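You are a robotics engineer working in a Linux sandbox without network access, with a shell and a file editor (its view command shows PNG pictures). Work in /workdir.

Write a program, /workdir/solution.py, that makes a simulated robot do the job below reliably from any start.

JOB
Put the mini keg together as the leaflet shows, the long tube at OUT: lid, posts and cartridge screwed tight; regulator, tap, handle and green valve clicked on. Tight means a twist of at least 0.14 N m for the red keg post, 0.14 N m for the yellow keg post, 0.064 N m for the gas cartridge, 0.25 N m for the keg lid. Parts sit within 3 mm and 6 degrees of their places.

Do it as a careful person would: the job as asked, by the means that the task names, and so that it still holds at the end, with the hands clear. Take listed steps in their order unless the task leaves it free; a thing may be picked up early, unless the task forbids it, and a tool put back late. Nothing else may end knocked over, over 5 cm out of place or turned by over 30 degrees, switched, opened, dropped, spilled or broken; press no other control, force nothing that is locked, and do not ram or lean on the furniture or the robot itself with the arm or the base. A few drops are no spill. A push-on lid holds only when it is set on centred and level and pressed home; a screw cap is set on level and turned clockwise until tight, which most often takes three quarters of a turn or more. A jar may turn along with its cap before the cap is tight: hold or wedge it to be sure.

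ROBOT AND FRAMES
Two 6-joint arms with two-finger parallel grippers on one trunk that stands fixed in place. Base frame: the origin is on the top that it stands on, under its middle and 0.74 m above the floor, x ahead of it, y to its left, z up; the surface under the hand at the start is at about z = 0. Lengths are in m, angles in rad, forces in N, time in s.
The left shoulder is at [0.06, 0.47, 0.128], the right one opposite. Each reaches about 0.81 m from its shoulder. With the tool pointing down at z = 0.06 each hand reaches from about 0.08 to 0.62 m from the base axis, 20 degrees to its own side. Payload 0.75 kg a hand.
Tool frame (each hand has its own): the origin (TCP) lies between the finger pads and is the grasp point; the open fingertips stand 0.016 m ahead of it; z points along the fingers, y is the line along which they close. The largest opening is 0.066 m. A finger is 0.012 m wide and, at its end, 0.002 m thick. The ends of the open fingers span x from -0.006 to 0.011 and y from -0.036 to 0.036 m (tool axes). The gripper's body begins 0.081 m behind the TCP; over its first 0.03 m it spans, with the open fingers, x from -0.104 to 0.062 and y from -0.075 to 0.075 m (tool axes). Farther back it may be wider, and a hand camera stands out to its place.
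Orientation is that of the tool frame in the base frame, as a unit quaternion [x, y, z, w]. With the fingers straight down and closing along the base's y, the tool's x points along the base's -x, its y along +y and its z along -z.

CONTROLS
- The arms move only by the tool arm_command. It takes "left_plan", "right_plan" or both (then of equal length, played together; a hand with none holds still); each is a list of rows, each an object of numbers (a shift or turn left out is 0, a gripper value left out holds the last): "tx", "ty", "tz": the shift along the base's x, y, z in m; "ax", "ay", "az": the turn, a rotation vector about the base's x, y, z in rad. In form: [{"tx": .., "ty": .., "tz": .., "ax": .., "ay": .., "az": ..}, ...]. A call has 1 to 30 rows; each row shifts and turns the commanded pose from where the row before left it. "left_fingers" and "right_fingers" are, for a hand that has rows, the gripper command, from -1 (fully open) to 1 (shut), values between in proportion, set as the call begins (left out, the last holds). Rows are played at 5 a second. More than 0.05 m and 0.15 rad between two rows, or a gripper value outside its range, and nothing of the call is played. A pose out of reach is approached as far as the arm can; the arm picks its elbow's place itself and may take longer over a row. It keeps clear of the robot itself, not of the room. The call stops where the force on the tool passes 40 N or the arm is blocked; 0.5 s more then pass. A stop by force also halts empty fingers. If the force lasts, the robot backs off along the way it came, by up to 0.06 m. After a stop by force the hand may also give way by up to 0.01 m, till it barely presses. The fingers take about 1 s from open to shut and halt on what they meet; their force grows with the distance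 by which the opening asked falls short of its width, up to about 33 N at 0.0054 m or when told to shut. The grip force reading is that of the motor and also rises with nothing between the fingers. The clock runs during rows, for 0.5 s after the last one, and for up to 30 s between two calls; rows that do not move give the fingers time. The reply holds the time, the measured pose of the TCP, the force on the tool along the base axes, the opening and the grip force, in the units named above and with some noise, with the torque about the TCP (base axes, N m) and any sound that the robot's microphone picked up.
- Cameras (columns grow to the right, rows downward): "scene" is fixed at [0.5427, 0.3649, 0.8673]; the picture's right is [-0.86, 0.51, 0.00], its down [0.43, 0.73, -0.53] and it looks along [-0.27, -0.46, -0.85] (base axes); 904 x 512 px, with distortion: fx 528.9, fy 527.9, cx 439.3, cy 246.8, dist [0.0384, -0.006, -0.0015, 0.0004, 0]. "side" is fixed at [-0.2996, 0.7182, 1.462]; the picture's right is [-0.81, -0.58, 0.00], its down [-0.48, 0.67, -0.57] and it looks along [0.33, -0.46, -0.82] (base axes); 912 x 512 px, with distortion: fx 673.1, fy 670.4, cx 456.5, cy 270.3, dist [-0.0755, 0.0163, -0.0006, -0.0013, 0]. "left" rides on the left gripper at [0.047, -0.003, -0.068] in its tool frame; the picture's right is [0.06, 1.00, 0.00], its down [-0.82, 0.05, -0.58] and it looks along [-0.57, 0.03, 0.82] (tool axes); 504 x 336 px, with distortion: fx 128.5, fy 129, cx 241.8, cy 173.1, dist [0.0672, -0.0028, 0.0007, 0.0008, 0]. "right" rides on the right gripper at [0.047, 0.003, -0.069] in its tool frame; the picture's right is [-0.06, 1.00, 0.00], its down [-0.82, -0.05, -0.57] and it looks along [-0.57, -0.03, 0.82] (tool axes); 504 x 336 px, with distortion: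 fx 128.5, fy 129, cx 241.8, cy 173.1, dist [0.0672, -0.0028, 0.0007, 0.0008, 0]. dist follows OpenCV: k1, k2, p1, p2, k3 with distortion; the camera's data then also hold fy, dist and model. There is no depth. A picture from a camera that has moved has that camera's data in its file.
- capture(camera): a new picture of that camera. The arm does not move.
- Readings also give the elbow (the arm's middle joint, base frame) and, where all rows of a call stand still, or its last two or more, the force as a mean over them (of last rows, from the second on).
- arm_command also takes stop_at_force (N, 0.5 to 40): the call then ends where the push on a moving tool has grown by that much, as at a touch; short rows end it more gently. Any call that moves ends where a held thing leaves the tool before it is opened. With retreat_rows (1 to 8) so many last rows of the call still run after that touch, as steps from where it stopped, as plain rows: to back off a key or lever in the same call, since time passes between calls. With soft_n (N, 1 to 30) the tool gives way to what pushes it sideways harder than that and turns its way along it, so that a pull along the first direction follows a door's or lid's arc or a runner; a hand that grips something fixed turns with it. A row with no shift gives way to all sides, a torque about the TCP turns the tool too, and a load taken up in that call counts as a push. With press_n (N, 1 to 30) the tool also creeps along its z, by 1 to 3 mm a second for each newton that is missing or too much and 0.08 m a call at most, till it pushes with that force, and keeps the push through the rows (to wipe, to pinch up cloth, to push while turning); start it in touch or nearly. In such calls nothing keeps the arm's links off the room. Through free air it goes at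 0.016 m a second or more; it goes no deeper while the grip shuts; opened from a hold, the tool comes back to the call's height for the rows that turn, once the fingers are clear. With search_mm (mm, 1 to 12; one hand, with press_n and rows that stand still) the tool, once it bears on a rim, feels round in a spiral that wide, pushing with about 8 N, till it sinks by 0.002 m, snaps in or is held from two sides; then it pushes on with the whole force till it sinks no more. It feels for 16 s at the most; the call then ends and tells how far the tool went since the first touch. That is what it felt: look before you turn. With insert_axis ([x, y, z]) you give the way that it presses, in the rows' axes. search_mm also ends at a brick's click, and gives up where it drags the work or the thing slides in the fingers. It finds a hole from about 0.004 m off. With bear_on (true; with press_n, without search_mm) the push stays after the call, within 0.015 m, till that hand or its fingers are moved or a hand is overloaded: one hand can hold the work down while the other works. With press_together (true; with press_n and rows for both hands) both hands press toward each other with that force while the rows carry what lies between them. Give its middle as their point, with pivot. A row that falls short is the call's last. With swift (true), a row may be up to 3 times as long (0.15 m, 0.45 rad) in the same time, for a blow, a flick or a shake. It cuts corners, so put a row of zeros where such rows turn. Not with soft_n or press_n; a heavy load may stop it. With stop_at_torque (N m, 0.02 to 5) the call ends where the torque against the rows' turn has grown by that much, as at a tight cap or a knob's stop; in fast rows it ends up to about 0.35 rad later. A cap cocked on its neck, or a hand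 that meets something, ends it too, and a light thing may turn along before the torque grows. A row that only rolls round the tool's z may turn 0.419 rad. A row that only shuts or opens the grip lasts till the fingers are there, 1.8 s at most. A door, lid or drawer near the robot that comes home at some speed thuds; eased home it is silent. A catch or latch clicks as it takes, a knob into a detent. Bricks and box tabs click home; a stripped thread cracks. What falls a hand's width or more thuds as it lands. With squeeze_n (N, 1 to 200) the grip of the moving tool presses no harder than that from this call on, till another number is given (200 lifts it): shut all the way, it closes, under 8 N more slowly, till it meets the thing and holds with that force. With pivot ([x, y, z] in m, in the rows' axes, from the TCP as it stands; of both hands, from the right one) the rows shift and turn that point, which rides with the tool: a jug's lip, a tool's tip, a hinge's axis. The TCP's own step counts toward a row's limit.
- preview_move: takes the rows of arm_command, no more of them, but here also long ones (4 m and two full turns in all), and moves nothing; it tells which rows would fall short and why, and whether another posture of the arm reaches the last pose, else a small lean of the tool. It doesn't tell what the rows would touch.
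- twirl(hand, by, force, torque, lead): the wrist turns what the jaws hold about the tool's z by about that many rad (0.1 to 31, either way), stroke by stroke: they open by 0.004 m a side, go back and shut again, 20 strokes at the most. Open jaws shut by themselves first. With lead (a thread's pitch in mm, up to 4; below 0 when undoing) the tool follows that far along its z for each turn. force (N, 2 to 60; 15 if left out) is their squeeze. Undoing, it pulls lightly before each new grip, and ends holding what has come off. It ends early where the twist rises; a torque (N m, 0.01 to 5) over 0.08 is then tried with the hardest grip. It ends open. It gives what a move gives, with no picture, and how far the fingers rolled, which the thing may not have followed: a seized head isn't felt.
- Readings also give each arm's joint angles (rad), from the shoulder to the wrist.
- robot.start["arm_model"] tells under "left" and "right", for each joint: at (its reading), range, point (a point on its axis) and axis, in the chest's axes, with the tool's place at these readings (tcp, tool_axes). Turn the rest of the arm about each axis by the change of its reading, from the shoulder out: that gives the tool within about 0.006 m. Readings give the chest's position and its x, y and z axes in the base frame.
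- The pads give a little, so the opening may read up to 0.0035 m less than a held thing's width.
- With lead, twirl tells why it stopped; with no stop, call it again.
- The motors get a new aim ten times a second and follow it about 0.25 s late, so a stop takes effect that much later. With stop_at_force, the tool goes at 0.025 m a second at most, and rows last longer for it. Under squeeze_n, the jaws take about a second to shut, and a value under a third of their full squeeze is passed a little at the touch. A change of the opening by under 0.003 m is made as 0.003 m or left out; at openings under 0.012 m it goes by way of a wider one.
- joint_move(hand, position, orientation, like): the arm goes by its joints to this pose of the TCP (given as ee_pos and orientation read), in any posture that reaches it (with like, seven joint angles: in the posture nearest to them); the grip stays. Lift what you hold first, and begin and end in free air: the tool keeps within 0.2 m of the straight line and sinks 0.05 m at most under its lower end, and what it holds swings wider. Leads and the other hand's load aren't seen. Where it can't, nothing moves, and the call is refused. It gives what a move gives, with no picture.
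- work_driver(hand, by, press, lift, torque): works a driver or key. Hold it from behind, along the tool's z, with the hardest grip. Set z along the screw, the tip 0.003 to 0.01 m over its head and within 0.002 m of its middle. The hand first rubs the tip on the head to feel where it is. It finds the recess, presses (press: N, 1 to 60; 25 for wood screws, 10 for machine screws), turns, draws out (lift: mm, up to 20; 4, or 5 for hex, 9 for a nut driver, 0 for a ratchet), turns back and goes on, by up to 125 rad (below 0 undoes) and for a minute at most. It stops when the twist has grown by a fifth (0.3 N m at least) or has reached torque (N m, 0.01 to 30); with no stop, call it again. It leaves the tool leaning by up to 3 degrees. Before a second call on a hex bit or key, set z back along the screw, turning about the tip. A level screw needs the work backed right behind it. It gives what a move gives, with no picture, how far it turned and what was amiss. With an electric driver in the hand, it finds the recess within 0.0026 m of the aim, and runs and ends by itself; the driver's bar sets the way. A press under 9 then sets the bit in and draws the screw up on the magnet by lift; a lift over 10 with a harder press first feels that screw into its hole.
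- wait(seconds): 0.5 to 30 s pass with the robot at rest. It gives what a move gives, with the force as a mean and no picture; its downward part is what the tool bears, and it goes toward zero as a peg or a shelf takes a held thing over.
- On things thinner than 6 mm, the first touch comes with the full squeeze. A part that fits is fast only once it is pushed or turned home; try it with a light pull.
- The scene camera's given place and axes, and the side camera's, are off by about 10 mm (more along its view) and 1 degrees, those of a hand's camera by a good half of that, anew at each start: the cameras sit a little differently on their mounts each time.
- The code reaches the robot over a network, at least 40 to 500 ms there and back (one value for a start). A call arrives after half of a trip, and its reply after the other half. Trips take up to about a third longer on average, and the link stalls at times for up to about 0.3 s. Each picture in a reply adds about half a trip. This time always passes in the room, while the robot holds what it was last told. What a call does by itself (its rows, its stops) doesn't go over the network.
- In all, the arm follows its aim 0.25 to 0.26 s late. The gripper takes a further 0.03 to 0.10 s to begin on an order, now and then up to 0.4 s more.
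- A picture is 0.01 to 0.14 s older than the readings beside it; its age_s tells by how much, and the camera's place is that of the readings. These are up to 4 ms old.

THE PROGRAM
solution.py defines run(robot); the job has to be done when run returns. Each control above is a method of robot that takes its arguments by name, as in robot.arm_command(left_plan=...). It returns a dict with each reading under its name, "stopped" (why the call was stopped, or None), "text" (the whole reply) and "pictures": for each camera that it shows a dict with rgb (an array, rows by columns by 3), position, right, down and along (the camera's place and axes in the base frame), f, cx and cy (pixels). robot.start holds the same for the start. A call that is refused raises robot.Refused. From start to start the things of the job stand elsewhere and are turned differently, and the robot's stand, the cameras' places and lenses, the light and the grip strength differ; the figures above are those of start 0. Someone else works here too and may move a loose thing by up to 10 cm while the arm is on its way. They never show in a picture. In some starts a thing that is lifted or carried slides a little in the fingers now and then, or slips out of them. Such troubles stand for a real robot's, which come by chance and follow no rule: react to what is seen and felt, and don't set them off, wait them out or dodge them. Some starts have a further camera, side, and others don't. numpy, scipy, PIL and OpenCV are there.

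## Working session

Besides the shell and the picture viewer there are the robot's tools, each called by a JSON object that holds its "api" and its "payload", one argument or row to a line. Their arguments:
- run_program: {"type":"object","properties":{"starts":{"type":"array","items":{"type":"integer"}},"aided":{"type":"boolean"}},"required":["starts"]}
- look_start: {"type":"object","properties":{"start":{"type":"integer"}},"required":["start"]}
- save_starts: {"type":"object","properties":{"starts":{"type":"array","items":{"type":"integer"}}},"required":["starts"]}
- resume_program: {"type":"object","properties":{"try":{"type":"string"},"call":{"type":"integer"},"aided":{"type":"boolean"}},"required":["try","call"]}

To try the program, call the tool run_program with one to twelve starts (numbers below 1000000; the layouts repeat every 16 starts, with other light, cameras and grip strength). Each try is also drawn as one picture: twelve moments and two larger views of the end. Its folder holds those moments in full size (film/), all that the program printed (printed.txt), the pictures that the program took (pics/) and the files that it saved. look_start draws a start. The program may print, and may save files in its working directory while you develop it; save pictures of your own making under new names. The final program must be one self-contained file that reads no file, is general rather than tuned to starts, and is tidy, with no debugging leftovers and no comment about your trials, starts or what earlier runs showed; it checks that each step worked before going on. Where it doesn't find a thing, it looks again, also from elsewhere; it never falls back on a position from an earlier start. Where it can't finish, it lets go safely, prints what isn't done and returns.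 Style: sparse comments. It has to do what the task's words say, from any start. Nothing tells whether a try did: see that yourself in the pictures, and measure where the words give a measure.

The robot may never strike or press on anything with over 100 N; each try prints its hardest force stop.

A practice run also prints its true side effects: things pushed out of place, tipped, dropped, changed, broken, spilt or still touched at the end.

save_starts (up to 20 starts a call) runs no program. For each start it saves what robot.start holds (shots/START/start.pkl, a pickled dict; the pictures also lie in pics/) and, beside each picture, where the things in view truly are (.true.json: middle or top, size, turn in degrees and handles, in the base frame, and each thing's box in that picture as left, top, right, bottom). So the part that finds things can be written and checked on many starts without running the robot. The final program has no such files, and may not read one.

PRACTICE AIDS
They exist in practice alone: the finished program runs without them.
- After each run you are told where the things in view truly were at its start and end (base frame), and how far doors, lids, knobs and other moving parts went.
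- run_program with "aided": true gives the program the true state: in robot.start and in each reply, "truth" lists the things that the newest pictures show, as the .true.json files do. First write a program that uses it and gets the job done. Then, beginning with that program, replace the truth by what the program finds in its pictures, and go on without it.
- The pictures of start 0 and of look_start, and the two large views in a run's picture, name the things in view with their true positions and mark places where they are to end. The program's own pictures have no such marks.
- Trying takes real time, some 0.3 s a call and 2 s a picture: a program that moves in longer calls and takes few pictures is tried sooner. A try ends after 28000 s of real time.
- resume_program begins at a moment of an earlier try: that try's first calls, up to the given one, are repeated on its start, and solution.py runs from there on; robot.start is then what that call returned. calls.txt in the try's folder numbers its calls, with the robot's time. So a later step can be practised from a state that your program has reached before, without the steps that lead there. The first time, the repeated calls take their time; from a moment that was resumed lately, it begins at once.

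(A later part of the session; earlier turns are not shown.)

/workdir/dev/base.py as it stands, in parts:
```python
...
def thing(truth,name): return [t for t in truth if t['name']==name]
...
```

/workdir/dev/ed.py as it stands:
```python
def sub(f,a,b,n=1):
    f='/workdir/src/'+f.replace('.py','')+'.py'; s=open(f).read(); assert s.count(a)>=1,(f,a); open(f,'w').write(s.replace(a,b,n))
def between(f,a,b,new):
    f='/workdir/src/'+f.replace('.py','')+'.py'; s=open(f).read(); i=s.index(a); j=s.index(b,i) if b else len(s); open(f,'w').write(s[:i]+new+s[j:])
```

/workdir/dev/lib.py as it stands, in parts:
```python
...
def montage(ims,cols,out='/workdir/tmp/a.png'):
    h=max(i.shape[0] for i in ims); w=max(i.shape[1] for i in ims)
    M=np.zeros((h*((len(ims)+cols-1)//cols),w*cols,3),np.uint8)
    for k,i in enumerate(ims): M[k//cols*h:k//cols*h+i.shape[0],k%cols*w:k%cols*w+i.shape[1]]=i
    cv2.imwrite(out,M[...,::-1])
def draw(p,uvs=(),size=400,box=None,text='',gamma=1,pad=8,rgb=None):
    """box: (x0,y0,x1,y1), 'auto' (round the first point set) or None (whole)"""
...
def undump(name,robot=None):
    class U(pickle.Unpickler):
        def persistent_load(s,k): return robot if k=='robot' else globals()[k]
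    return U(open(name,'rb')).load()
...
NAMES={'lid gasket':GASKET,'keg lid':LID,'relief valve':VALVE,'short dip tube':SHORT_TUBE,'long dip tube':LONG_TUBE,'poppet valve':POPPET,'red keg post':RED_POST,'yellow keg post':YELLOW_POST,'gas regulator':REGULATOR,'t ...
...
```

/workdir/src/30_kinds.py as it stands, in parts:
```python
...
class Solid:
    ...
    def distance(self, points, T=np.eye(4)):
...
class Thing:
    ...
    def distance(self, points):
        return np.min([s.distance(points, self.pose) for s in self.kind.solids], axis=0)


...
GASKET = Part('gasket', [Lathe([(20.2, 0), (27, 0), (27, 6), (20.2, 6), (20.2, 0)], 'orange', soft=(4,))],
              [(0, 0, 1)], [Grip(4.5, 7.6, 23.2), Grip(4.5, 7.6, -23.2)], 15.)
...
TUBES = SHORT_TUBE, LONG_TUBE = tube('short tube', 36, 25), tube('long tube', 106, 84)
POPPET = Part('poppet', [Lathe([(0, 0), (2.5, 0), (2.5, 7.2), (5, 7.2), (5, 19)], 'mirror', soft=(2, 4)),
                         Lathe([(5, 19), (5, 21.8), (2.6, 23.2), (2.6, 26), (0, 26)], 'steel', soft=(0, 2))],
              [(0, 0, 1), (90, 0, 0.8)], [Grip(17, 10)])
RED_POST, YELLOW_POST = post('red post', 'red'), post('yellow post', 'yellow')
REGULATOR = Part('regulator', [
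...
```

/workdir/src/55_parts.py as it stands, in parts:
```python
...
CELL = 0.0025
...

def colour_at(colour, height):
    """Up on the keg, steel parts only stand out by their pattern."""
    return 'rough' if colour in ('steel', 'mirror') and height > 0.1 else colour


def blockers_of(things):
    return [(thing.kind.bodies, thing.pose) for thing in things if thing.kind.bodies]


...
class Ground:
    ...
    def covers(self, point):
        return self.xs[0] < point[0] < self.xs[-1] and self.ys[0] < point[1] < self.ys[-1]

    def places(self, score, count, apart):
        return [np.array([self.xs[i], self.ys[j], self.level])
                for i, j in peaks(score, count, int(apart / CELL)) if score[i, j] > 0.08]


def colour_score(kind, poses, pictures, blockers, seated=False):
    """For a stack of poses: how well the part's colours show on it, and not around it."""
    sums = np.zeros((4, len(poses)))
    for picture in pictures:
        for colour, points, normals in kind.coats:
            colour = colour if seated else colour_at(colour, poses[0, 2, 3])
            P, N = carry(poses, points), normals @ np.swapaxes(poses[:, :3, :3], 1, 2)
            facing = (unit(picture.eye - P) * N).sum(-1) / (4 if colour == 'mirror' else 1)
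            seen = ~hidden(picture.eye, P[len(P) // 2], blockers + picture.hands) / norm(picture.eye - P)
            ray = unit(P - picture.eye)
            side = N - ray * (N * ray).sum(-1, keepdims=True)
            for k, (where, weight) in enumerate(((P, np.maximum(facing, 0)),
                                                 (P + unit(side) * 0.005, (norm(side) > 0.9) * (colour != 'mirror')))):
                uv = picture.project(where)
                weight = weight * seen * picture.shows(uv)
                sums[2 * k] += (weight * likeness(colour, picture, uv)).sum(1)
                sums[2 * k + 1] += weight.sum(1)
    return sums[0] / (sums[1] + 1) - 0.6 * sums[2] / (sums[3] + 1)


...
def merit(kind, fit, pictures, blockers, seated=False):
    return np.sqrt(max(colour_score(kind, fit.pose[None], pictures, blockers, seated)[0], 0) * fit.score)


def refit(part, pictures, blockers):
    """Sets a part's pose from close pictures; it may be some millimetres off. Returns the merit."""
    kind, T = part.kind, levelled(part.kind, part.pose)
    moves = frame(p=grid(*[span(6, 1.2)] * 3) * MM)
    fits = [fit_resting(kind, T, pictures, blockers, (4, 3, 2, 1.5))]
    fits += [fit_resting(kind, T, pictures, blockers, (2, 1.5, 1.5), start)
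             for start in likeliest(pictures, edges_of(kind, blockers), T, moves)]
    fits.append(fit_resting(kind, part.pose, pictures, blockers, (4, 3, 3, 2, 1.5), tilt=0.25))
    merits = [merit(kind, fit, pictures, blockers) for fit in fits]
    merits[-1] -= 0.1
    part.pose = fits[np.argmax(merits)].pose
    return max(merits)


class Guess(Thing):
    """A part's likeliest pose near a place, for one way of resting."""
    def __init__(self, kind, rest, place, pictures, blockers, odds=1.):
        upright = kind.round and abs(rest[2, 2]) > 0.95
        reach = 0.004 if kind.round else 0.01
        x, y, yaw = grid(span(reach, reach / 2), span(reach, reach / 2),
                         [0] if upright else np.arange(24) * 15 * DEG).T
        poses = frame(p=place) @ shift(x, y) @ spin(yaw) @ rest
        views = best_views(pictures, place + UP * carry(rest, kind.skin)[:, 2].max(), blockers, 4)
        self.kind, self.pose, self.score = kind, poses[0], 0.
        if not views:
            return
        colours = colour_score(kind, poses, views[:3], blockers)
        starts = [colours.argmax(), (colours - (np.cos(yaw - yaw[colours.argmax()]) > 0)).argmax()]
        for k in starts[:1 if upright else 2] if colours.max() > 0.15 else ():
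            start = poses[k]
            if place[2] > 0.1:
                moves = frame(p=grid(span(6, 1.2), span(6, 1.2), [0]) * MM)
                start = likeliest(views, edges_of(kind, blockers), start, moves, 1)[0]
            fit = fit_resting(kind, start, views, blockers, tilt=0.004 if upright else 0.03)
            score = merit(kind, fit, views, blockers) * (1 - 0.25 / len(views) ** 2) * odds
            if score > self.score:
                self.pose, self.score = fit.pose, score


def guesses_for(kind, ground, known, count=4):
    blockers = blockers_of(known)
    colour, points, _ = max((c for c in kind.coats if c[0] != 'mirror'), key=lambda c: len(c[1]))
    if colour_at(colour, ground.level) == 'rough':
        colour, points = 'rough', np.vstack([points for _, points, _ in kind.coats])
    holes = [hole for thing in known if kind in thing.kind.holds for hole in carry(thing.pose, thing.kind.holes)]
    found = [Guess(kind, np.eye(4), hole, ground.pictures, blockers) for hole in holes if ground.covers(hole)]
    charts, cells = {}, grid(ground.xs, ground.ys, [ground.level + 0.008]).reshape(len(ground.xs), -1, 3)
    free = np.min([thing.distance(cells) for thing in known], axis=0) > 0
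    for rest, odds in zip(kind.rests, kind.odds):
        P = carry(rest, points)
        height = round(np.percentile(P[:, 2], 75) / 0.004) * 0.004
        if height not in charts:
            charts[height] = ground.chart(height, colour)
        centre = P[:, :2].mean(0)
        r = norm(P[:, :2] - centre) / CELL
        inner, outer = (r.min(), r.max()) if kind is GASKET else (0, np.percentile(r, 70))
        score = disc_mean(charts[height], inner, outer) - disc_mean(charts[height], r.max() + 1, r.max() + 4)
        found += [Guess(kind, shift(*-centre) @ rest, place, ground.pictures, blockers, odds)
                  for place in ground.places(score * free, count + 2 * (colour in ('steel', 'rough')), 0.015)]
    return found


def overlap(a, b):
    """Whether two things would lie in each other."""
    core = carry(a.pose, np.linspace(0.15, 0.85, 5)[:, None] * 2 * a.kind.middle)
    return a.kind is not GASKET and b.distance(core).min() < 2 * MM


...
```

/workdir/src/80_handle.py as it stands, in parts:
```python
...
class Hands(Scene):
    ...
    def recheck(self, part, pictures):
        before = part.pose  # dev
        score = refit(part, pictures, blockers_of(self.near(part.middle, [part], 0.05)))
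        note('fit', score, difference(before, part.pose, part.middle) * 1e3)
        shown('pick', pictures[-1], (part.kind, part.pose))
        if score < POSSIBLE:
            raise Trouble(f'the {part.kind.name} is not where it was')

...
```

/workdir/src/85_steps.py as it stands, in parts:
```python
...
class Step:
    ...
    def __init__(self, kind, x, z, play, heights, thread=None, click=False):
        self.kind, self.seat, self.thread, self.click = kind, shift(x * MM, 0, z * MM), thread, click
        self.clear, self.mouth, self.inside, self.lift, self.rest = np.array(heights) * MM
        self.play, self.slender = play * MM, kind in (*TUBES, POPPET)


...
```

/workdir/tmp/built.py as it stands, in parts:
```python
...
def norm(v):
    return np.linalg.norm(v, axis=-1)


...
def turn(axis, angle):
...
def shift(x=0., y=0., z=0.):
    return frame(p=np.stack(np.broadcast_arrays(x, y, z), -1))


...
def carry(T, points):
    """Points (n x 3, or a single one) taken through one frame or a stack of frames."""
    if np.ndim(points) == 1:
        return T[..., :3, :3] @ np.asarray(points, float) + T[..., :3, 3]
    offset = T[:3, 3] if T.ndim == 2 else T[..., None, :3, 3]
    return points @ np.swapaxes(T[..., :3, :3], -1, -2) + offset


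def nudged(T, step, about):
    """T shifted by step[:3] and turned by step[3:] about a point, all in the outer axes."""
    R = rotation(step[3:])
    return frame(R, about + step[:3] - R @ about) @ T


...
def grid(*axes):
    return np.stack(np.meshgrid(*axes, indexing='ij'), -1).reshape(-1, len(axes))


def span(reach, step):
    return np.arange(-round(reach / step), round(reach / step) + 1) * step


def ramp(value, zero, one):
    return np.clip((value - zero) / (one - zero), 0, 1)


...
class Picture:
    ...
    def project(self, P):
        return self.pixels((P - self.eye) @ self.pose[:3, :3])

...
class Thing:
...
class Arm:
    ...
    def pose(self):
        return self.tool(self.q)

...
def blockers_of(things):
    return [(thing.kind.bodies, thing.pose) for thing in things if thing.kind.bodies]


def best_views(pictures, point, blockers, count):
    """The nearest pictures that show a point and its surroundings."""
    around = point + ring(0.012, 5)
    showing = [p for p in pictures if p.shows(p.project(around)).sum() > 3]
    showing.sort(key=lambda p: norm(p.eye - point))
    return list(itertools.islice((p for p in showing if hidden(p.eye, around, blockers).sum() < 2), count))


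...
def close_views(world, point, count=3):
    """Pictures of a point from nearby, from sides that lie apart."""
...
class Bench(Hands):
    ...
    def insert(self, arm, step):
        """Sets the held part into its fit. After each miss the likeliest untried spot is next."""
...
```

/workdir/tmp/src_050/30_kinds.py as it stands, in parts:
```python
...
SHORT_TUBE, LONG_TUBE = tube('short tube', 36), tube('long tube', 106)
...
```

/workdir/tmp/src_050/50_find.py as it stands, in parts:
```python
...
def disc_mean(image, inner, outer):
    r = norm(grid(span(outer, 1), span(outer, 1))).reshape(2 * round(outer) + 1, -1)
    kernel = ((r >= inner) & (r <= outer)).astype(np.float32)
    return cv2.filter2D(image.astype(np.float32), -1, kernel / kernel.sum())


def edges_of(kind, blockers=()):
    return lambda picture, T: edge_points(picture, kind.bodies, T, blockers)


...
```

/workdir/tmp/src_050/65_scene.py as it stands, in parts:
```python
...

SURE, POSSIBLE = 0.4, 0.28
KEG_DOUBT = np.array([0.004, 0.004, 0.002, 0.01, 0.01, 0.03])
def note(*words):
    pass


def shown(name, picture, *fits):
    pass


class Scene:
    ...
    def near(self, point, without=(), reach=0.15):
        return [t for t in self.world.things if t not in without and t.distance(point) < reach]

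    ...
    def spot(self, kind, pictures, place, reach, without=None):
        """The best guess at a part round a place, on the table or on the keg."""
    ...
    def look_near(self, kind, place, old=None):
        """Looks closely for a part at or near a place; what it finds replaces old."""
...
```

```bash
cd /workdir && grep -n -A40 "==== regulator" runs/050_start74/log.txt | cut -c1-200 | head -90; cat dev/drops.py; cat dev/lib.py
```

```text
331: 878 ==== regulator right cost 2.88 lean -45.00 depth 11.00 at [-0.0 -4.8 27.0] yaw 0.00
332- 881 fit 0.44 [-1.1 0.9 -0.3 -0.2 0.5 3.8]
333- 883 fit 0.31 [1.4 -0.5 0.8 -0.1 -1.1 -14.0]
334- 885 fit 0.21 [0.7 -0.3 0.3 0.2 -0.6 -12.9]
335- 885 TROUBLE the regulator is not where it was
336- 891 keg 0.52 372 [-0.1 0.0 0.5 -5.2 -0.5 -3.4]
337- 897 look regulator [151.1 -111.1 16.4] NOTHING
338- 897 SEARCH regulator
339- 940 look regulator [149.2 -111.5 13.2] 0.51 [150.0 -111.3 15.4] -0.15 err [0, -1, 1] tilt 99
340: 940 ==== regulator right cost 2.88 lean -45.00 depth 11.00 at [-0.0 -4.8 27.0] yaw 0.00
341- 942 fit 0.44 [-0.2 0.5 0.2 -0.3 -0.2 -10.4]
342- 944 fit 0.32 [0.6 -0.2 0.6 -0.2 -0.3 -3.5]
343- 946 fit 0.23 [0.5 -0.2 0.2 0.1 -0.5 -4.7]
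344- 946 TROUBLE the regulator is not where it was
345- 952 keg 0.53 368 [-0.2 0.7 0.4 -5.5 0.4 1.2]
346- 958 look regulator [150.9 -111.2 16.4] NOTHING
347- 958 SEARCH regulator
348- 998 look regulator [149.3 -111.3 12.9] 0.52 [150.0 -111.0 15.2] -0.15 err [0, -1, 1] tilt 99
349: 998 ==== regulator right cost 2.88 lean -45.00 depth 11.00 at [-0.0 -4.8 27.0] yaw 0.00
350-1000 fit 0.45 [-0.2 0.6 0.2 -0.4 -0.4 -7.3]
351-1002 fit 0.32 [0.8 -0.6 0.8 -0.5 -0.7 -4.5]
352-1004 fit 0.23 [0.4 -0.2 0.3 0.0 -0.7 -9.6]
353-1004 TROUBLE the regulator is not where it was
354-1010 keg 0.51 373 [0.3 0.7 0.4 -4.0 0.7 -0.8]
355-1016 look regulator [151.0 -111.2 16.5] 0.29 [152.7 -106.8 15.3] -0.15 err [3, 3, 1] tilt 99
356-1016 SEARCH regulator
357-1056 look regulator [149.4 -111.1 13.1] 0.51 [150.1 -111.1 15.3] -0.15 err [0, -1, 1] tilt 99
358:1056 ==== regulator right cost 2.88 lean -45.00 depth 11.00 at [-0.0 -4.8 27.0] yaw 0.00
359-1058 fit 0.44 [-0.1 0.3 0.5 -0.4 -0.5 -20.3]
360-1060 fit 0.31 [0.5 -0.1 0.5 -0.2 -0.2 -3.0]
361-1062 fit 0.23 [0.5 -0.2 0.2 -0.0 -0.6 -6.1]
362-1062 TROUBLE the regulator is not where it was
363-1068 keg 0.53 367 [-0.2 0.3 0.5 -3.4 -2.0 -0.9]
364-1074 look regulator [150.9 -111.1 16.4] 0.32 [142.5 -103.4 22.4] 1.00 err [-8, 7, 8] tilt 99
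365-1074 SEARCH regulator
366-1114 look regulator [149.4 -111.2 12.9] 0.51 [150.1 -111.1 15.3] -0.15 err [0, -1, 1] tilt 99
367:1114 ==== regulator right cost 2.88 lean -45.00 depth 11.00 at [-0.0 -4.8 27.0] yaw 0.00
368-1116 fit 0.44 [0.2 0.5 0.5 -0.5 0.0 -14.7]
369-1118 fit 0.34 [0.6 -0.5 0.6 -0.3 -0.8 -2.1]
370-1120 fit 0.25 [0.3 -0.1 0.2 -0.2 -0.9 -5.8]
371-1120 TROUBLE the regulator is not where it was
372-1126 keg 0.52 368 [0.1 0.5 0.2 -4.7 0.6 1.1]
373-1132 look regulator [151.1 -111.2 16.5] NOTHING
374-1132 SEARCH regulator
375-1172 look regulator [149.3 -111.3 12.9] 0.52 [150.0 -111.2 15.2] -0.15 err [0, -1, 1] tilt 99
376:1172 ==== regulator right cost 2.88 lean -45.00 depth 11.00 at [-0.0 -4.8 27.0] yaw 0.00
377-1174 fit 0.44 [-0.1 0.6 0.5 -0.2 -0.5 -15.1]
378-1176 fit 0.32 [0.7 -0.4 0.7 -0.3 -0.4 -2.6]
379-1178 fit 0.24 [0.2 -0.0 0.1 -0.2 -0.6 -5.6]
380-1178 TROUBLE the regulator is not where it was
381-1184 keg 0.52 366 [-0.2 0.5 0.3 -4.1 -0.6 -1.3]
382-1190 look regulator [150.8 -111.0 16.5] 0.31 [152.6 -108.1 14.5] -0.15 err [3, 2, 0] tilt 99
383-1190 SEARCH regulator
384-1230 look regulator [149.3 -111.5 12.8] 0.49 [150.0 -111.3 15.3] -0.15 err [0, -1, 1] tilt 99
385:1230 ==== regulator right cost 2.88 lean -45.00 depth 11.00 at [-0.0 -4.8 27.0] yaw 0.00
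386-1232 fit 0.44 [0.1 0.4 0.7 -0.4 -0.4 -16.8]
387-1234 fit 0.33 [0.4 -0.0 0.2 -0.4 -0.8 0.0]
388-1236 fit 0.25 [0.4 -0.3 0.2 -0.0 -0.4 -10.2]
389-1236 TROUBLE the regulator is not where it was
"""drops steel parts on the deck and saves views of them"""
from wrap import *
import lib
def drop(B,k,angle,tilt):
    step=STEPS[k]; part=max(B.loose(step.kind),key=lambda p:p.middle[1]); part.seat=step.seat
    arm=B.take(part,step)
    spot=B.keg.pose@spin(angle*DEG)@shift(.052,0,.114+.006); T=frame((B.keg.pose@part.seat)[:3,:3],spot[:3,3])@inverse(arm.grip)
    way=B.keg.pose[:3,:3]@turn(Z,angle*DEG)@[1,0,0]
    opts=[nudged(T,np.r_[0,0,0,way*tilt*DEG*s],spot[:3,3]) for s in(1,-1,0)]
    T=next(t for t in opts if arm.reaches(arm.solve(t)) and arm.room(arm.solve(t))>0.001)
    arm.travel(arm.solve(arm.within_reach(shift(z=.03)@T)),2); arm.slide(T,step=.005,rest=2)
    B.let_go(arm); B.world.things.remove(part); park(arm)
    B.world.things.append(obstacle('tmp',drum(86,0,150,B.keg.pose))); tmp=B.world.things[-1]
    P=close_views(B.world,B.keg.middle+UP*.01); t=truth_of(step.kind,B.keg.middle); say_truth(step.kind,B.keg.middle)
    B.world.things.remove(tmp)
    if t and t['centre'][2]>.1:
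        case('deck',B=B,pictures=P,kind=step.kind,place=B.keg.middle+UP*.01)
        place=np.array(t['centre'])+[.006,-.005,0]
        P=close_views(B.world,place); case('deck',B=B,pictures=P,kind=step.kind,place=place)
@guarded
def run(robot):
    os.system('cp -r /workdir/src src')
    B=Bench(World(robot))
    for step in STEPS[:3]: B.complete(step)
    n=start_no()
    for k,angle,tilt in ((5,40+n%4*90+n%2*10,30),(3,(95 if n%4>1 else 275),12),(9,(275 if n%4>1 else 95),35))[:2+n%2]:
        try: drop(B,k,angle,tilt)
        except (Trouble,StopIteration) as e: note('FAILED',repr(e)); clear_away(B.world,B)
    clear_away(B.world,B); save(B,3); os.rename('state3.pkl','dropped.pkl')
def lay(B,k,j):
    step=STEPS[k]; part=max(B.loose(step.kind),key=lambda p:p.middle[1]); part.seat=step.seat
    arm=B.take(part,step); kind=step.kind
    spots=sorted(free_spots(B.world,part,3),key=lambda s:norm(s-arm.shoulder)); opts=[]
    for spot in spots:
        for yaw in HEADINGS[::3]:
            for az in HEADINGS[::3]:
                T=frame(p=spot)@spin(yaw)@on_table(kind,frame(turn(Y,35*DEG))@spin(az)); opts.append(shift(z=.003)@T@inverse(arm.grip))
    opts=np.array(opts); c=access_cost(arm,opts,np.full(len(opts),arm.plan.width),PLAY,[UP*.025],[part])+B.world.dice.uniform(0,1.5,len(opts)); T=opts[c.argmin()]
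    arm.travel(arm.solve(shift(z=.03)@T),2); arm.slide(T,step=.005,rest=2)
    B.let_go(arm); B.world.things.remove(part)
    P=close_views(B.world,part.middle*[1,1,0]+UP*.005); case('table',B=B,pictures=P,kind=kind,place=part.middle*[1,1,0]+UP*.005); say_truth(kind,part.middle)
def table(path):
    @guarded
    def run(robot):
        S=resumed(robot,glob.glob('/workdir/runs/'+path)[0]); B=S['B']
        for j,k in enumerate((3,4,5)):
            try: lay(B,k,j)
            except Trouble as e: note('FAILED',repr(e)); clear_away(B.world,B)
        P=survey(B.world,B.keg,B.world.arms,WORK_LOW,WORK_HIGH,10); case('survey',B=B,pictures=P)
        save(B,3)
    return run
"""loads the concatenated sources as this module's namespace, plus drawing helpers"""
import os
os.environ.setdefault('OPENBLAS_NUM_THREADS','1')
import glob, pickle, json, time, sys
for _f in sorted(glob.glob(os.environ.get('LIBSRC','/workdir/src')+'/*.py')): exec(compile(open(_f).read(),_f,'exec'))
np.set_printoptions(precision=4, suppress=True, linewidth=170)
def montage(ims,cols,out='/workdir/tmp/a.png'):
    h=max(i.shape[0] for i in ims); w=max(i.shape[1] for i in ims)
    M=np.zeros((h*((len(ims)+cols-1)//cols),w*cols,3),np.uint8)
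    for k,i in enumerate(ims): M[k//cols*h:k//cols*h+i.shape[0],k%cols*w:k%cols*w+i.shape[1]]=i
    cv2.imwrite(out,M[...,::-1])
def draw(p,uvs=(),size=400,box=None,text='',gamma=1,pad=8,rgb=None):
    """box: (x0,y0,x1,y1), 'auto' (round the first point set) or None (whole)"""
    rgb=p.rgb if rgb is None else rgb
    if isinstance(box,str):
        if len(uvs[0]): lo,hi=uvs[0].min(0),uvs[0].max(0); r=(hi-lo).max()/2+pad; c=(lo+hi)/2; box=np.r_[c-r,c+r]
        else: box=None
    if box is None: box=(0,0,rgb.shape[1],rgb.shape[0])
    s=size/(box[2]-box[0]); A=np.array([[s,0,-box[0]*s],[0,s,-box[1]*s]],float)
    im=cv2.warpAffine(rgb,A,(size,int((box[3]-box[1])*s+.5)),flags=cv2.INTER_CUBIC)
    if gamma!=1: im=(255*(im/255.)**gamma).astype(np.uint8)
    for uv,col in zip(uvs,[(0,255,0),(255,0,255),(0,255,255),(0,0,255),(255,255,0)]*9):
        for u in np.reshape(uv,(-1,2)): cv2.circle(im,tuple(np.round(np.clip((u-box[:2])*s,-999,9999)*16).astype(int)),13,col,-1,cv2.LINE_AA,4)
    if text: cv2.putText(im,text,(3,13),0,.45,(0,0,0),3); cv2.putText(im,text,(3,13),0,.45,(255,255,255),1)
    return im
def oldpic(f):
    d=pickle.load(open(f[:-4]+'.pkl','rb')); d['rgb']=cv2.imread(f)[...,::-1].copy(); p=Picture(d); p.state=d['state']; p.truth=d['truth']; return p
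class Tape:
    """records every reply for replay"""
    def __init__(s,robot):
        s.robot=robot; s.start=robot.start; s.Refused=robot.Refused; s.n=0; s.f=open('tape.pkl','wb'); pickle.dump(('start',{},robot.start),s.f); s.t0=time.time()
    def __getattr__(s,name):
        if name.startswith('__'): raise AttributeError(name)
        def call(**k):
            s.n+=1
            try: r=getattr(s.robot,name)(**k)
            except s.Refused as e:
                print('REFUSED',name,e); pickle.dump((name,k,{'refused':str(e)}),s.f); raise
            lean=dict(r); lean['pictures']={c:{**p,'rgb':cv2.imencode('.png',p['rgb'])[1]} for c,p in (r.get('pictures') or {}).items()}
            pickle.dump((name,k,lean),s.f); s.f.flush(); s.last=r
            if r.get('truth'): s.truth=r['truth']
            if r.get('stopped'): print('  [stop]',s.n,name,r['stopped'])
            return r
        return call
def tape(run):
    f=open(f'{run}/tape.pkl','rb'); out=[]
    while True:
        try: out.append(pickle.load(f))
        except Exception: return out
def unpack(r):
    r=dict(r); r['pictures']={c:{**p,'rgb':cv2.imdecode(p['rgb'],1)} for c,p in r['pictures'].items()}; return r
class Replay:
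    class Refused(Exception): pass
    def __init__(s,run,n=0): s.T=tape(run); s.start=s.T[0][2]; s.n=n
    def __getattr__(s,name):
        if name.startswith('__'): raise AttributeError(name)
        def call(**k):
            s.n+=1; n,_,r=s.T[s.n]
            assert n==name,(s.n,n,name)
            if 'refused' in r: raise s.Refused(r['refused'])
            if r.get('truth'): s.truth=r['truth']
            return unpack(r)
        return call
class _P(pickle.Pickler):
    def persistent_id(s,o):
        if isinstance(o,(Tape,Replay)): return 'robot'
        if isinstance(o,Kind):
            for k,v in globals().items():
                if v is o: return k
    def reducer_override(s,o):
        if isinstance(o,Picture):
            d={k:v for k,v in o.__dict__.items() if k not in('cache','rgb','free')}
            return _pic,(cv2.imencode('.png',o.rgb)[1],cv2.imencode('.png',o.free)[1]),d
        return NotImplemented
def _pic(rgb,free):
    p=Picture.__new__(Picture); p.rgb=cv2.imdecode(rgb,1); p.free=cv2.imdecode(free,0); return p
def dump(o,name): _P(open(name,'wb')).dump(o)
def undump(name,robot=None):
    class U(pickle.Unpickler):
        def persistent_load(s,k): return robot if k=='robot' else globals()[k]
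    return U(open(name,'rb')).load()
def truths(start):
    out={}
    for f in glob.glob(f'/workdir/shots/{start%16}/pics/*.true.json'):
        for t in json.load(open(f))['things']: out[t['name'],tuple(t['centre'])]=t
    return list(out.values())
def start_no(): return int(os.getcwd().split('start')[-1].split('_')[0])

NAMES={'lid gasket':GASKET,'keg lid':LID,'relief valve':VALVE,'short dip tube':SHORT_TUBE,'long dip tube':LONG_TUBE,'poppet valve':POPPET,'red keg post':RED_POST,'yellow keg post':YELLOW_POST,'gas regulator':REGULATOR,'tap coupler':TAP,'tap handle':HANDLE,'gas cartridge':CARTRIDGE,'tube block':TUBE_BLOCK,'cartridge block':CARTRIDGE_BLOCK,'valve block':VALVE_BLOCK}

# ---- debugging hooks
SHOWN=[0]; ROBOT=[None]
def note(*words):
    out=[]
    for x in words:
        if isinstance(x,np.ndarray) and x.ndim: out.append('['+' '.join(f'{v:.1f}' for v in x.ravel())+']')
        elif isinstance(x,(float,np.floating,np.ndarray)): out.append(f'{float(x):.2f}')
        else: out.append(str(x))
    open('log.txt','a').write(f'{getattr(ROBOT[0],"n",0):4} '+' '.join(out)+'\n')
def shown(name,picture,*fits):
    os.makedirs('my',exist_ok=True); SHOWN[0]+=1
    uvs=[picture.project(edge_points(picture,k.bodies,T,spacing=4)[0]) for k,T in fits]
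    k,T=fits[0]; u=picture.project(carry(T,k.skin if hasattr(k,'skin') else KEG.bodies[0].corners())); lo,hi=u.min(0),u.max(0); r=max((hi-lo).max()/2+14,32); c=(lo+hi)/2; box=np.r_[c-r,c+r]
    n=getattr(ROBOT[0],"n",0)
    im=np.hstack([draw(picture,(),300,box,f'{n} {name}'),draw(picture,uvs,300,box)])
    cv2.imwrite(f'my/{n:04}_{name}.png',im[...,::-1])
def truth_of(kind,near=None):
    tr=[t for t in getattr(ROBOT[0],'truth',[]) if NAMES.get(t['name']) is kind or (kind is KEG and t['name']=='mini keg')]
    if near is not None: tr.sort(key=lambda t:norm(near-t['centre']))
    return tr[0] if tr else None
def say_truth(kind,near=None):
    t=truth_of(kind,near); k=truth_of(KEG)
    if t and k:
        rel=turn(Z,-k['yaw']*DEG)@(np.array(t['centre'])-[*k['centre'][:2],0])
        note('TRUTH',kind.name,rel*1e3,'yaw',t['yaw'],'tilt',t['tilt'],'keg',np.array(k['centre'])*1e3,k['yaw'],k['tilt'],{a:b for a,b in t.items() if a not in('name','centre','size','yaw','tilt','box','foot_top_z')} or '')
    else: note('TRUTH none',kind.name,t)
Solid.bore=-1.
def guarded(f):
    def run(robot):
        robot=ROBOT[0]=Tape(robot)
        try: f(robot)
        except Exception as e:
            import traceback; note(traceback.format_exc()[-900:]); print('EXC',repr(e)[:150])
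    return run
def resumed(robot,path):
    S=undump(path,robot); w=S['w']; w.reading=robot.start; w.robot=robot; w.tried=[]; robot.n=S['n']; return S
def said(w): return [l for l in w.reading['text'].split('\n') if not l.startswith(('left','right','clock','chest'))]
def true_pose(p):
    t=truth_of(p.kind,p.middle); return frame(p=np.r_[np.array(t['centre'])[:2]-p.middle[:2],0])@p.pose
def best_plan(w,keg,p,seat,lift=0,rise=0.02,arms=None):
    low=carry(p.pose,p.kind.skin)[:,2].min(); p.pose=shift(z=-low+(.004 if any(len(t.kind.holes) and t.distance(p.pose[:3,3]+UP*.005)<0 for t in w.things) else 0))@p.pose
    yc=np.where(HEADINGS==0,0,0 if p.kind.round else 3.)
    plan=min([Plan(a,pick_costs(a,p),place_costs(a,p.kind,keg.pose@seat@shift(z=lift),rise,[p]),p.kind,yc) for a in arms or w.arms],key=lambda p:p.cost)
    note('====',p.kind.name,plan.arm.side,'cost',plan.cost,'lean',plan.lean/DEG,'depth',plan.depth*1e3,'at',plan.point*1e3,'yaw',plan.yaw/DEG,'low',low*1e3)
    assert np.isfinite(plan.cost); return plan
def fetch(B,p,plan,seat,height):
    arm=plan.arm; park(B.world.other(arm))
    for k in range(4):
        try:
            B.pick(p,plan); return B.hover(plan,seat,height)
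        except Stopped as e:
            assert 'left the tool' in str(e)
            note('LOST'); arm.load=None; arm.set_fingers(plan.opening); arm.look(); say_truth(p.kind,p.middle); p.pose=true_pose(p)
def rel(B,arm,seat):
    D=inverse(B.keg.pose@seat)@arm.pose@arm.grip; return np.r_[D[:3,3]*1e3,rotvec(bend(UP,D[:3,2]))[:2]/DEG]
def get_plan(B,p,seat,lift=0,rise=0.02):
    w=B.world; keg=B.keg; yc=np.where(HEADINGS==0,0,0 if p.kind.round else 3.)
    places={a:place_costs(a,p.kind,keg.pose@seat@shift(z=lift),rise,[p]) for a in w.arms}
    for k in range(2):
        picks={a:pick_costs(a,p) for a in w.arms}
        plan=cheapest(best_transfer(a,p.kind,picks[a],places[a],yc) for a in w.arms)
        note('====',p.kind.name,plan.arm.side,'cost',plan.cost,'lean',plan.lean/DEG,'depth',plan.depth*1e3,'at',plan.point*1e3,'yaw',plan.yaw/DEG)
        if plan.cost<7 or k: break
        cost,first,M=way_round(w,p,picks,places,yc); note('relay',cost,first.cost,first.arm.side,first.lean/DEG,M[:3,3]*1e3)
        if cost+2>plan.cost: break
        arm=first.arm; park(w.other(arm)); B.pick(p,first)
        goal=M@inverse(arm.grip); arm.travel(arm.solve(shift(z=.025)@goal),1); arm.slide(goal,step=.005,rest=2)
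        p.pose=arm.pose@arm.grip; arm.set_fingers(first.opening); arm.load=None; arm.slide(arm.pose@shift(z=-BACK_OFF),rest=2)
    assert np.isfinite(plan.cost); return plan
Kind.holes=np.zeros((0,3)); Kind.holds=()
def upgrade(B):
    B.__class__=Bench
    for a in B.world.arms: a.plan=None
    return B
def off(arm,home): 
    D=inverse(home@arm.grip)@arm.pose@arm.grip; return np.r_[home[:3,:3]@arm.grip[:3,:3]@D[:3,3]*1e3,rotvec(bend(UP,D[:3,2]))[:2]/DEG]
Picture.hands=[]; Picture.loads=[]
```

```bash
cd /workdir && cat > tmp/t1.py <<'EOF'
import sys; sys.path.insert(0,'/workdir/dev')
from lib import *
ims=[]
for f in sorted(glob.glob('runs/054*/cases/*_table.pkl')):
    S=undump(f); kind=S['kind']; t=min([t for t in S['truth'] if NAMES.get(t['name']) is kind],key=lambda t:norm(S['place']-t['centre'])); print(t)
    for p in S['pictures']:
        c=p.project(np.array(t['centre'])); r=max(kind.height*.7,.03)/norm(p.eye-t['centre'])*130
        ims.append(draw(p,(),300,np.r_[c-r,c+r]))
S=undump('runs/054_start73/cases/0466_survey.pkl')
for c in ((.296,.219,.004),(.196,.157,.004),(.187,.203,.004)):
    for p in best_views(S['pictures'],np.array(c),blockers_of([S['B'].keg]),3):
        u=p.project(np.array(c)); r=.07/norm(p.eye-c)*130; ims.append(draw(p,(),300,np.r_[u-r,u+r]))
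ims=[ims[i] for i in (0,1,2,9,10,11,3,4,5,12,13,14,6,7,8,15,16,17)]
montage(ims,6)
EOF
python tmp/t1.py | cut -c1-220
```

```text
{'name': 'short dip tube', 'centre': [0.296, 0.219, 0.005], 'size': [0.014, 0.014, 0.036], 'yaw': -43.0, 'tilt': 85, 'foot_top_z': [-0.006, 0.017]}
{'name': 'long dip tube', 'centre': [0.196, 0.157, 0.005], 'size': [0.014, 0.014, 0.106], 'yaw': 65.0, 'tilt': 89, 'foot_top_z': [-0.005, 0.015]}
{'name': 'poppet valve', 'centre': [0.187, 0.203, 0.005], 'size': [0.01, 0.01, 0.025], 'yaw': 138.0, 'tilt': 90, 'foot_top_z': [0.0, 0.011]}
```

View /workdir/tmp/a.png

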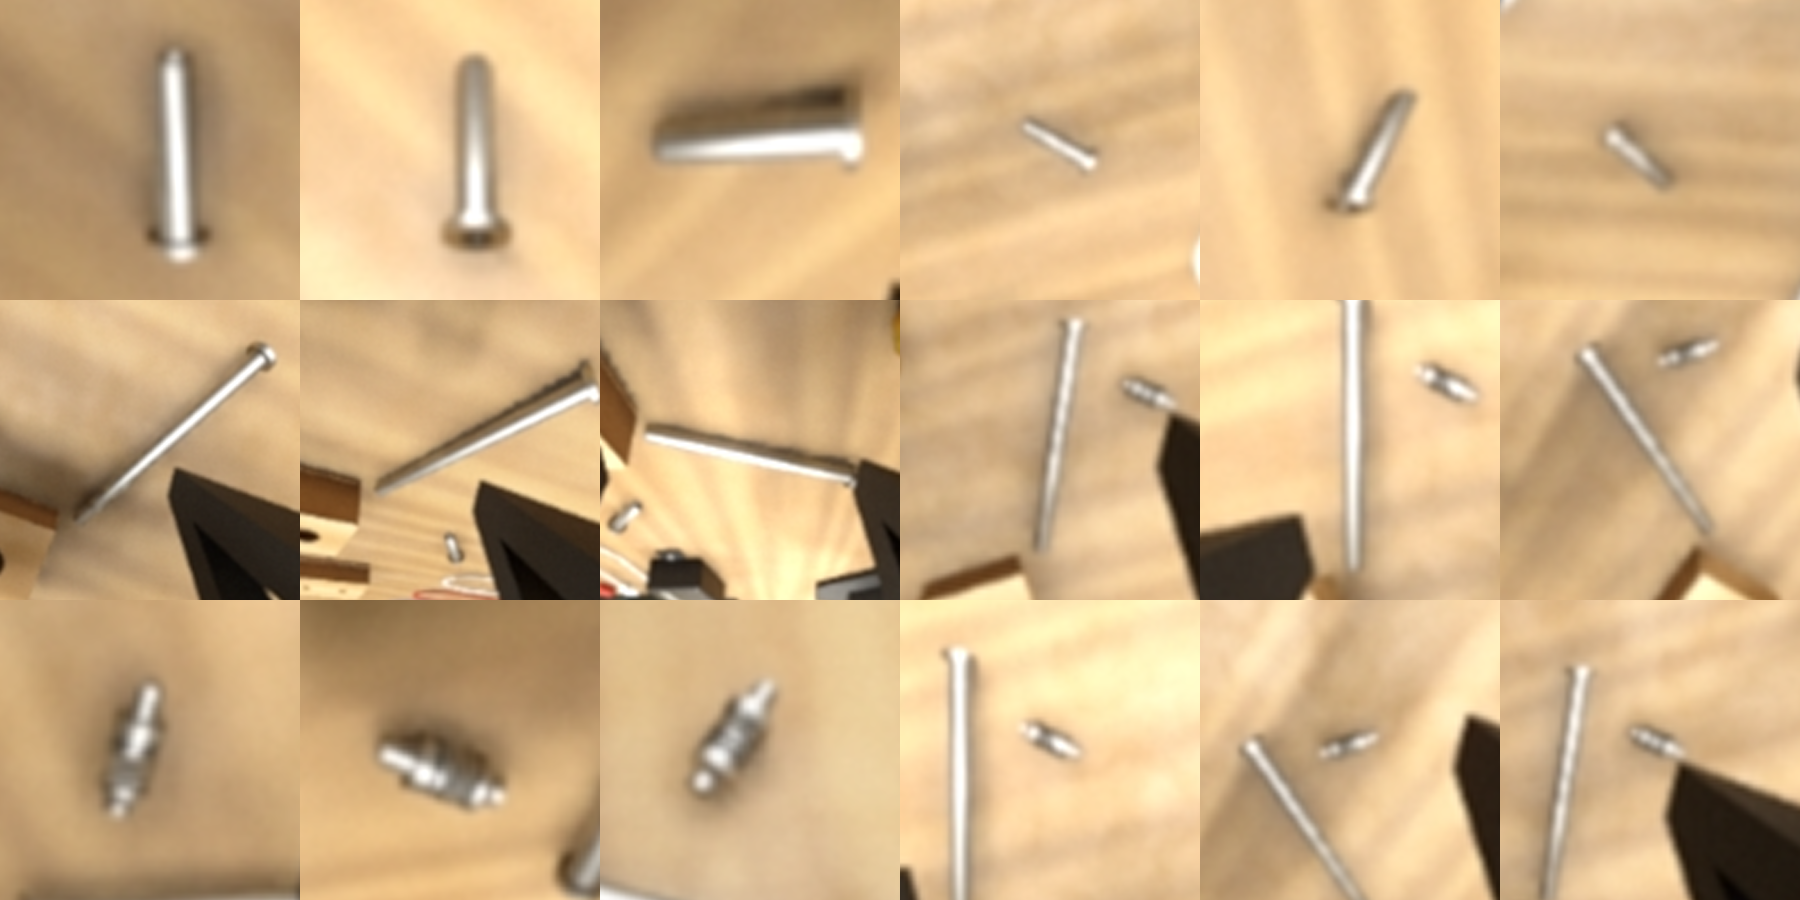

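```bash
cd /workdir && cat > tmp/e.py <<'EOF'
import sys; sys.path.insert(0,'/workdir/dev')
from ed import *
f='src/50_find.py'
sub(f,'''def edges_of(kind''','''def streaks(image, length):
    """Per cell: how much a map stands out along a thin bar of so many cells, at the bar's best yaw."""
    side = span(length / 2 + 5, 1)
    cells, scores = grid(side, side, [0]).reshape(len(side), -1, 3), []
    for yaw in np.arange(0, np.pi, 2 / length):
        along, across, _ = np.moveaxis(np.abs(cells @ turn(Z, yaw)), -1, 0)
        gap = np.hypot(np.maximum(along - length / 2 + 1, 0), across)
        on, off = ramp(gap, 1.5, 0.5), (gap > 2.5) & (gap < 5)
        scores.append(cv2.filter2D(image.astype(np.float32), -1, on / on.sum() - off / off.sum()))
    return np.max(scores, axis=0)


def edges_of(kind''')
f='src/55_parts.py'
between(f,'def colour_at(','def blockers_of','''def colour_at(colour, T):
    """Up on the keg, steel parts only stand out by their pattern. Lying, they mirror no wood."""
    if colour in ('steel', 'mirror') and T[2, 3] > 0.1:
        return 'rough'
    return 'steel' if colour == 'mirror' and abs(T[2, 2]) < 0.5 else colour


''')
sub(f,"colour_at(colour, poses[0, 2, 3])","colour_at(colour, poses[0])")
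sub(f,'''    """Sets a part's pose from close pictures; it may be some millimetres off. Returns the merit."""''','''    """Sets a part's pose from close pictures; it may be some millimetres off.

    Returns the merit and how well the edges fit."""''')
sub(f,'''    part.pose = fits[np.argmax(merits)].pose
    return max(merits)''','''    best = fits[np.argmax(merits)]
    part.pose = best.pose
    return max(merits), best.score''')
sub(f,'''        x, y, yaw = grid(span(reach, reach / 2), span(reach, reach / 2),
                         [0] if upright else np.arange(24) * 15 * DEG).T''','''        count = 1 if upright else 96 if kind is LONG_TUBE else 24
        x, y, yaw = grid(span(reach, reach / 2), span(reach, reach / 2), np.arange(count) * 2 * np.pi / count).T''')
between(f,'def guesses_for(','def overlap(','''def guesses_for(kind, ground, known, count=4):
    blockers = blockers_of(known)
    holes = [hole for thing in known if kind in thing.kind.holds for hole in carry(thing.pose, thing.kind.holes)]
    found = [Guess(kind, np.eye(4), hole, ground.pictures, blockers) for hole in holes if ground.covers(hole)]
    charts, cells = {}, grid(ground.xs, ground.ys, [ground.level + 0.008]).reshape(len(ground.xs), -1, 3)
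    free = np.min([thing.distance(cells) for thing in known], axis=0) > 0
    for rest, odds in zip(kind.rests, kind.odds):
        coats = collections.defaultdict(list)
        for colour, points, _ in kind.coats:
            coats[colour_at(colour, shift(z=ground.level) @ rest)] += list(carry(rest, points))
        colour = max(coats, key=lambda colour: len(coats[colour]) * (colour != 'mirror'))
        P = np.array(coats[colour])
        centre, height = P[:, :2].mean(0), round(np.percentile(P[:, 2], 75) / 0.004) * 0.004
        if (height, colour) not in charts:
            charts[height, colour] = ground.chart(height, colour)
        chart, r = charts[height, colour], norm(P[:, :2] - centre) / CELL
        if kind in SLENDER and abs(rest[2, 2]) < 0.5:
            centre, score = np.zeros(2), streaks(chart, kind.height / CELL)
        else:
            inner, outer = (r.min(), r.max()) if kind is GASKET else (0, np.percentile(r, 70))
            score = disc_mean(chart, inner, outer) - disc_mean(chart, r.max() + 1, r.max() + 4)
        found += [Guess(kind, shift(*-centre) @ rest, place, ground.pictures, blockers, odds)
                  for place in ground.places(score * free, count + 2 * (colour in ('steel', 'rough')), 0.015)]
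    return found


''')
sub('src/30_kinds.py','RED_POST, YELLOW_POST = post','SLENDER = (*TUBES, POPPET)\nRED_POST, YELLOW_POST = post')
sub('src/85_steps.py','kind in (*TUBES, POPPET)','kind in SLENDER')
f='src/80_handle.py'
sub(f,'''        score = refit(part, pictures, blockers_of(self.near(part.middle, [part], 0.05)))
        note('fit', score, difference''','''        score, edges = refit(part, pictures, blockers_of(self.near(part.middle, [part], 0.05)))
        note('fit', score, edges, difference''')
sub(f,"if score < POSSIBLE:","if score < POSSIBLE and edges < CRISP:")
f='src/65_scene.py'
sub(f,'SURE, POSSIBLE = 0.4, 0.28','SURE, POSSIBLE, CRISP = 0.4, 0.28, 0.45')
EOF
python tmp/e.py; cat dev/ed.py; cat tmp/p4.py
```

```text
def sub(f,a,b,n=1):
    f='/workdir/src/'+f.replace('.py','')+'.py'; s=open(f).read(); assert s.count(a)>=1,(f,a); open(f,'w').write(s.replace(a,b,n))
def between(f,a,b,new):
    f='/workdir/src/'+f.replace('.py','')+'.py'; s=open(f).read(); i=s.index(a); j=s.index(b,i) if b else len(s); open(f,'w').write(s[:i]+new+s[j:])
import sys; sys.path.insert(0,'/workdir/dev')
from lib import *
import lib; lib.note=lambda *a:None
from multiprocessing import Pool
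def one(f):
    S=undump(f); B=S['B']; w=B.world; pics=S.get('pics') or S['pictures']
    w.things=[t for t in w.things if (not isinstance(t.kind,Part) or t in getattr(B,'seated',[])) and not len(t.kind.holes) and t.kind is not OTHER_KIT]
    w.things+=find_other_kit(pics); ground=Ground(pics,WORK_LOW,WORK_HIGH,keg=B.keg)
    for kind in BLOCKS: w.things += find_block(kind, ground, w.things)
    G=find_parts(PARTS, ground, w.things, 0.2); out=f[-11:-4]+' B%d'%sum(len(t.kind.holes)>0 for t in w.things)
    truth=S['truth'] if 'sv_' in f else [dict(name=n,centre=c) for n,c in (('short dip tube',(.296,.219,.005)),('long dip tube',(.196,.157,.005)),('poppet valve',(.187,.203,.005)),('poppet valve',(.465,.015,.013)))]
    for kind in dict.fromkeys(PARTS):
        ts=[t for t in truth if NAMES.get(t['name']) is kind]; gs=[g for g in G if g.kind is kind]
        if not ts: continue
        out+=' '+kind.name[:3]
        for g in gs:
            e=min(norm(g.middle-t['centre']) for t in ts)*1e3; out+=f' {g.score*100:.0f}'+('' if e<(9 if kind in(TAP,REGULATOR) else 5)+(kind is TAP)*14 else f'[{e:.0f}]')
        out+=' MISS'*(len(ts)-len(gs))
    return out
with Pool(2) as p: print('\n'.join(p.map(one,sorted(glob.glob('tmp/sv_*.pkl'))+glob.glob('runs/054*/cases/*survey.pkl'))))Traceback (most recent call last):
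  File "/workdir/tmp/e.py", line 4, in <module>
    sub(f,'''def edges_of(kind''','''def streaks(image, length):
    ~~~^^^^^^^^^^^^^^^^^^^^^^^^^^^^^^^^^^^^^^^^^^^^^^^^^^^^^^^^^
        """Per cell: how much a map stands out along a thin bar of so many cells, at the bar's best yaw."""
        ^^^^^^^^^^^^^^^^^^^^^^^^^^^^^^^^^^^^^^^^^^^^^^^^^^^^^^^^^^^^^^^^^^^^^^^^^^^^^^^^^^^^^^^^^^^^^^^^^^^
    ...<9 lines>...
    
    
    def edges_of(kind''')
    ^^^^^^^^^^^^^^^^^^^^^
  File "/workdir/dev/ed.py", line 2, in sub
    f='/workdir/src/'+f.replace('.py','')+'.py'; s=open(f).read(); assert s.count(a)>=1,(f,a); open(f,'w').write(s.replace(a,b,n))
                                                   ~~~~^^^
FileNotFoundError: [Errno 2] No such file or directory: '/workdir/src/src/50_find.py'
```

```bash
cd /workdir && sed -i "s#'src/#'#g" tmp/e.py && python tmp/e.py && cat > tmp/e.py <<'EOF'
import sys; sys.path.insert(0,'/workdir/dev')
from ed import *
f='65_scene.py'
between(f,'    def look_near(','    def find_again','''    def look_near(self, kind, place, old=None):
        """Looks closely for a part at or near a place; what it finds replaces old."""
        for _ in range(3):
            pictures = close_views(self.world, place)
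            guess = self.spot(kind, pictures, place, 0.04, old)
            if not guess or guess.score < SURE:
                guess = self.spot(kind, pictures, place, 0.14, old)
            if old:
                self.world.things.remove(old)
            if not guess:
                note('look', kind.name, place * 1e3, 'NOTHING')
                return None
            guess = self.either_way(guess, pictures)
            note('look', kind.name, place * 1e3, guess.score, guess.middle * 1e3, guess.pose[2, 2], guess)
            shown('look', pictures[-1], (kind, guess.pose))
            self.world.things.append(guess)
            if norm((guess.middle - place)[:2]) < 0.035:
                break
            old, place = guess, guess.middle
        return guess

    def either_way(self, part, pictures):
        """A found part refitted; a slender one that lies may as well point the other way."""
        parts = [part]
        if part.kind in SLENDER and abs(part.pose[2, 2]) < 0.5:
            parts.append(Thing(part.kind, nudged(part.pose, np.r_[0, 0, 0, UP * np.pi], part.middle)))
        for part in parts:
            part.score, part.edges = refit(part, pictures, blockers_of(self.near(part.middle)))
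        return max(parts, key=lambda part: part.edges)

''')
EOF
python tmp/e.py && sed -i "s/out+=' MISS'\*(len(ts)-len(gs))/out+=' MISS'*(PARTS.count(kind)-len(gs))/" tmp/p4.py && time python tmp/p4.py 2>&1 | cut -c1-220
```

```text
start49 B3 gas 80 lid 84 gre 61 sho 81 lon 65 pop 70 66 red 67 yel 64 reg 57 tap MISS han 63 car 59
start50 B3 gas 76 lid 85 gre 57 sho 84 lon 80 pop 63 55 red 67 yel 66 reg 51 tap MISS han 61 car 63
start51 B3 gas 47 lid 78 gre 74 sho 71 lon 74 pop 66 55 red 60 yel 70 reg 53 tap MISS han 60 car 68
start52 B3 gas 67 lid 84 gre 68 sho 80 lon 75[6] pop 68 66 red 57 yel 61 reg 62 tap 21[68] han 68 car 70
start53 B3 gas 61 lid 86 gre 69 sho 77 lon 81 pop 66 56 red 68 yel 63[5] reg 56 tap 25[25] han 69 car 72
start55 B3 gas 70 lid 80 gre 64 sho 84 lon 82 pop 64[5] 57 red 68 yel 65 reg 48 tap MISS han 71[5] car 76
start56 B3 gas 66 lid 85 gre 70 sho 72 lon 80 pop 68 62 red 69 yel 67 reg 57 tap MISS han 63 car 82
start57 B3 gas 79 lid 86[6] gre 65 sho 59[9] lon 84[6] pop 56[8] 55[7] red 64[5] yel 63 reg 53 tap 22[445] han 66[7] car 78
start58 B3 gas 37 lid 81 gre 66 sho 69 lon 80 pop 65 54 red 66 yel 59 reg 54 tap MISS han 59 car 75
start59 B3 gas 84 lid 83 gre 65 sho 63 lon 67 pop 55 53 red 56 yel 68 reg 49 tap 25[24] han 64 car 56
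_survey B3 sho 29[6] lon 48[6] pop 62 31[464]
real	2m10.212s
user	3m59.028s
sys	0m0.771s
```

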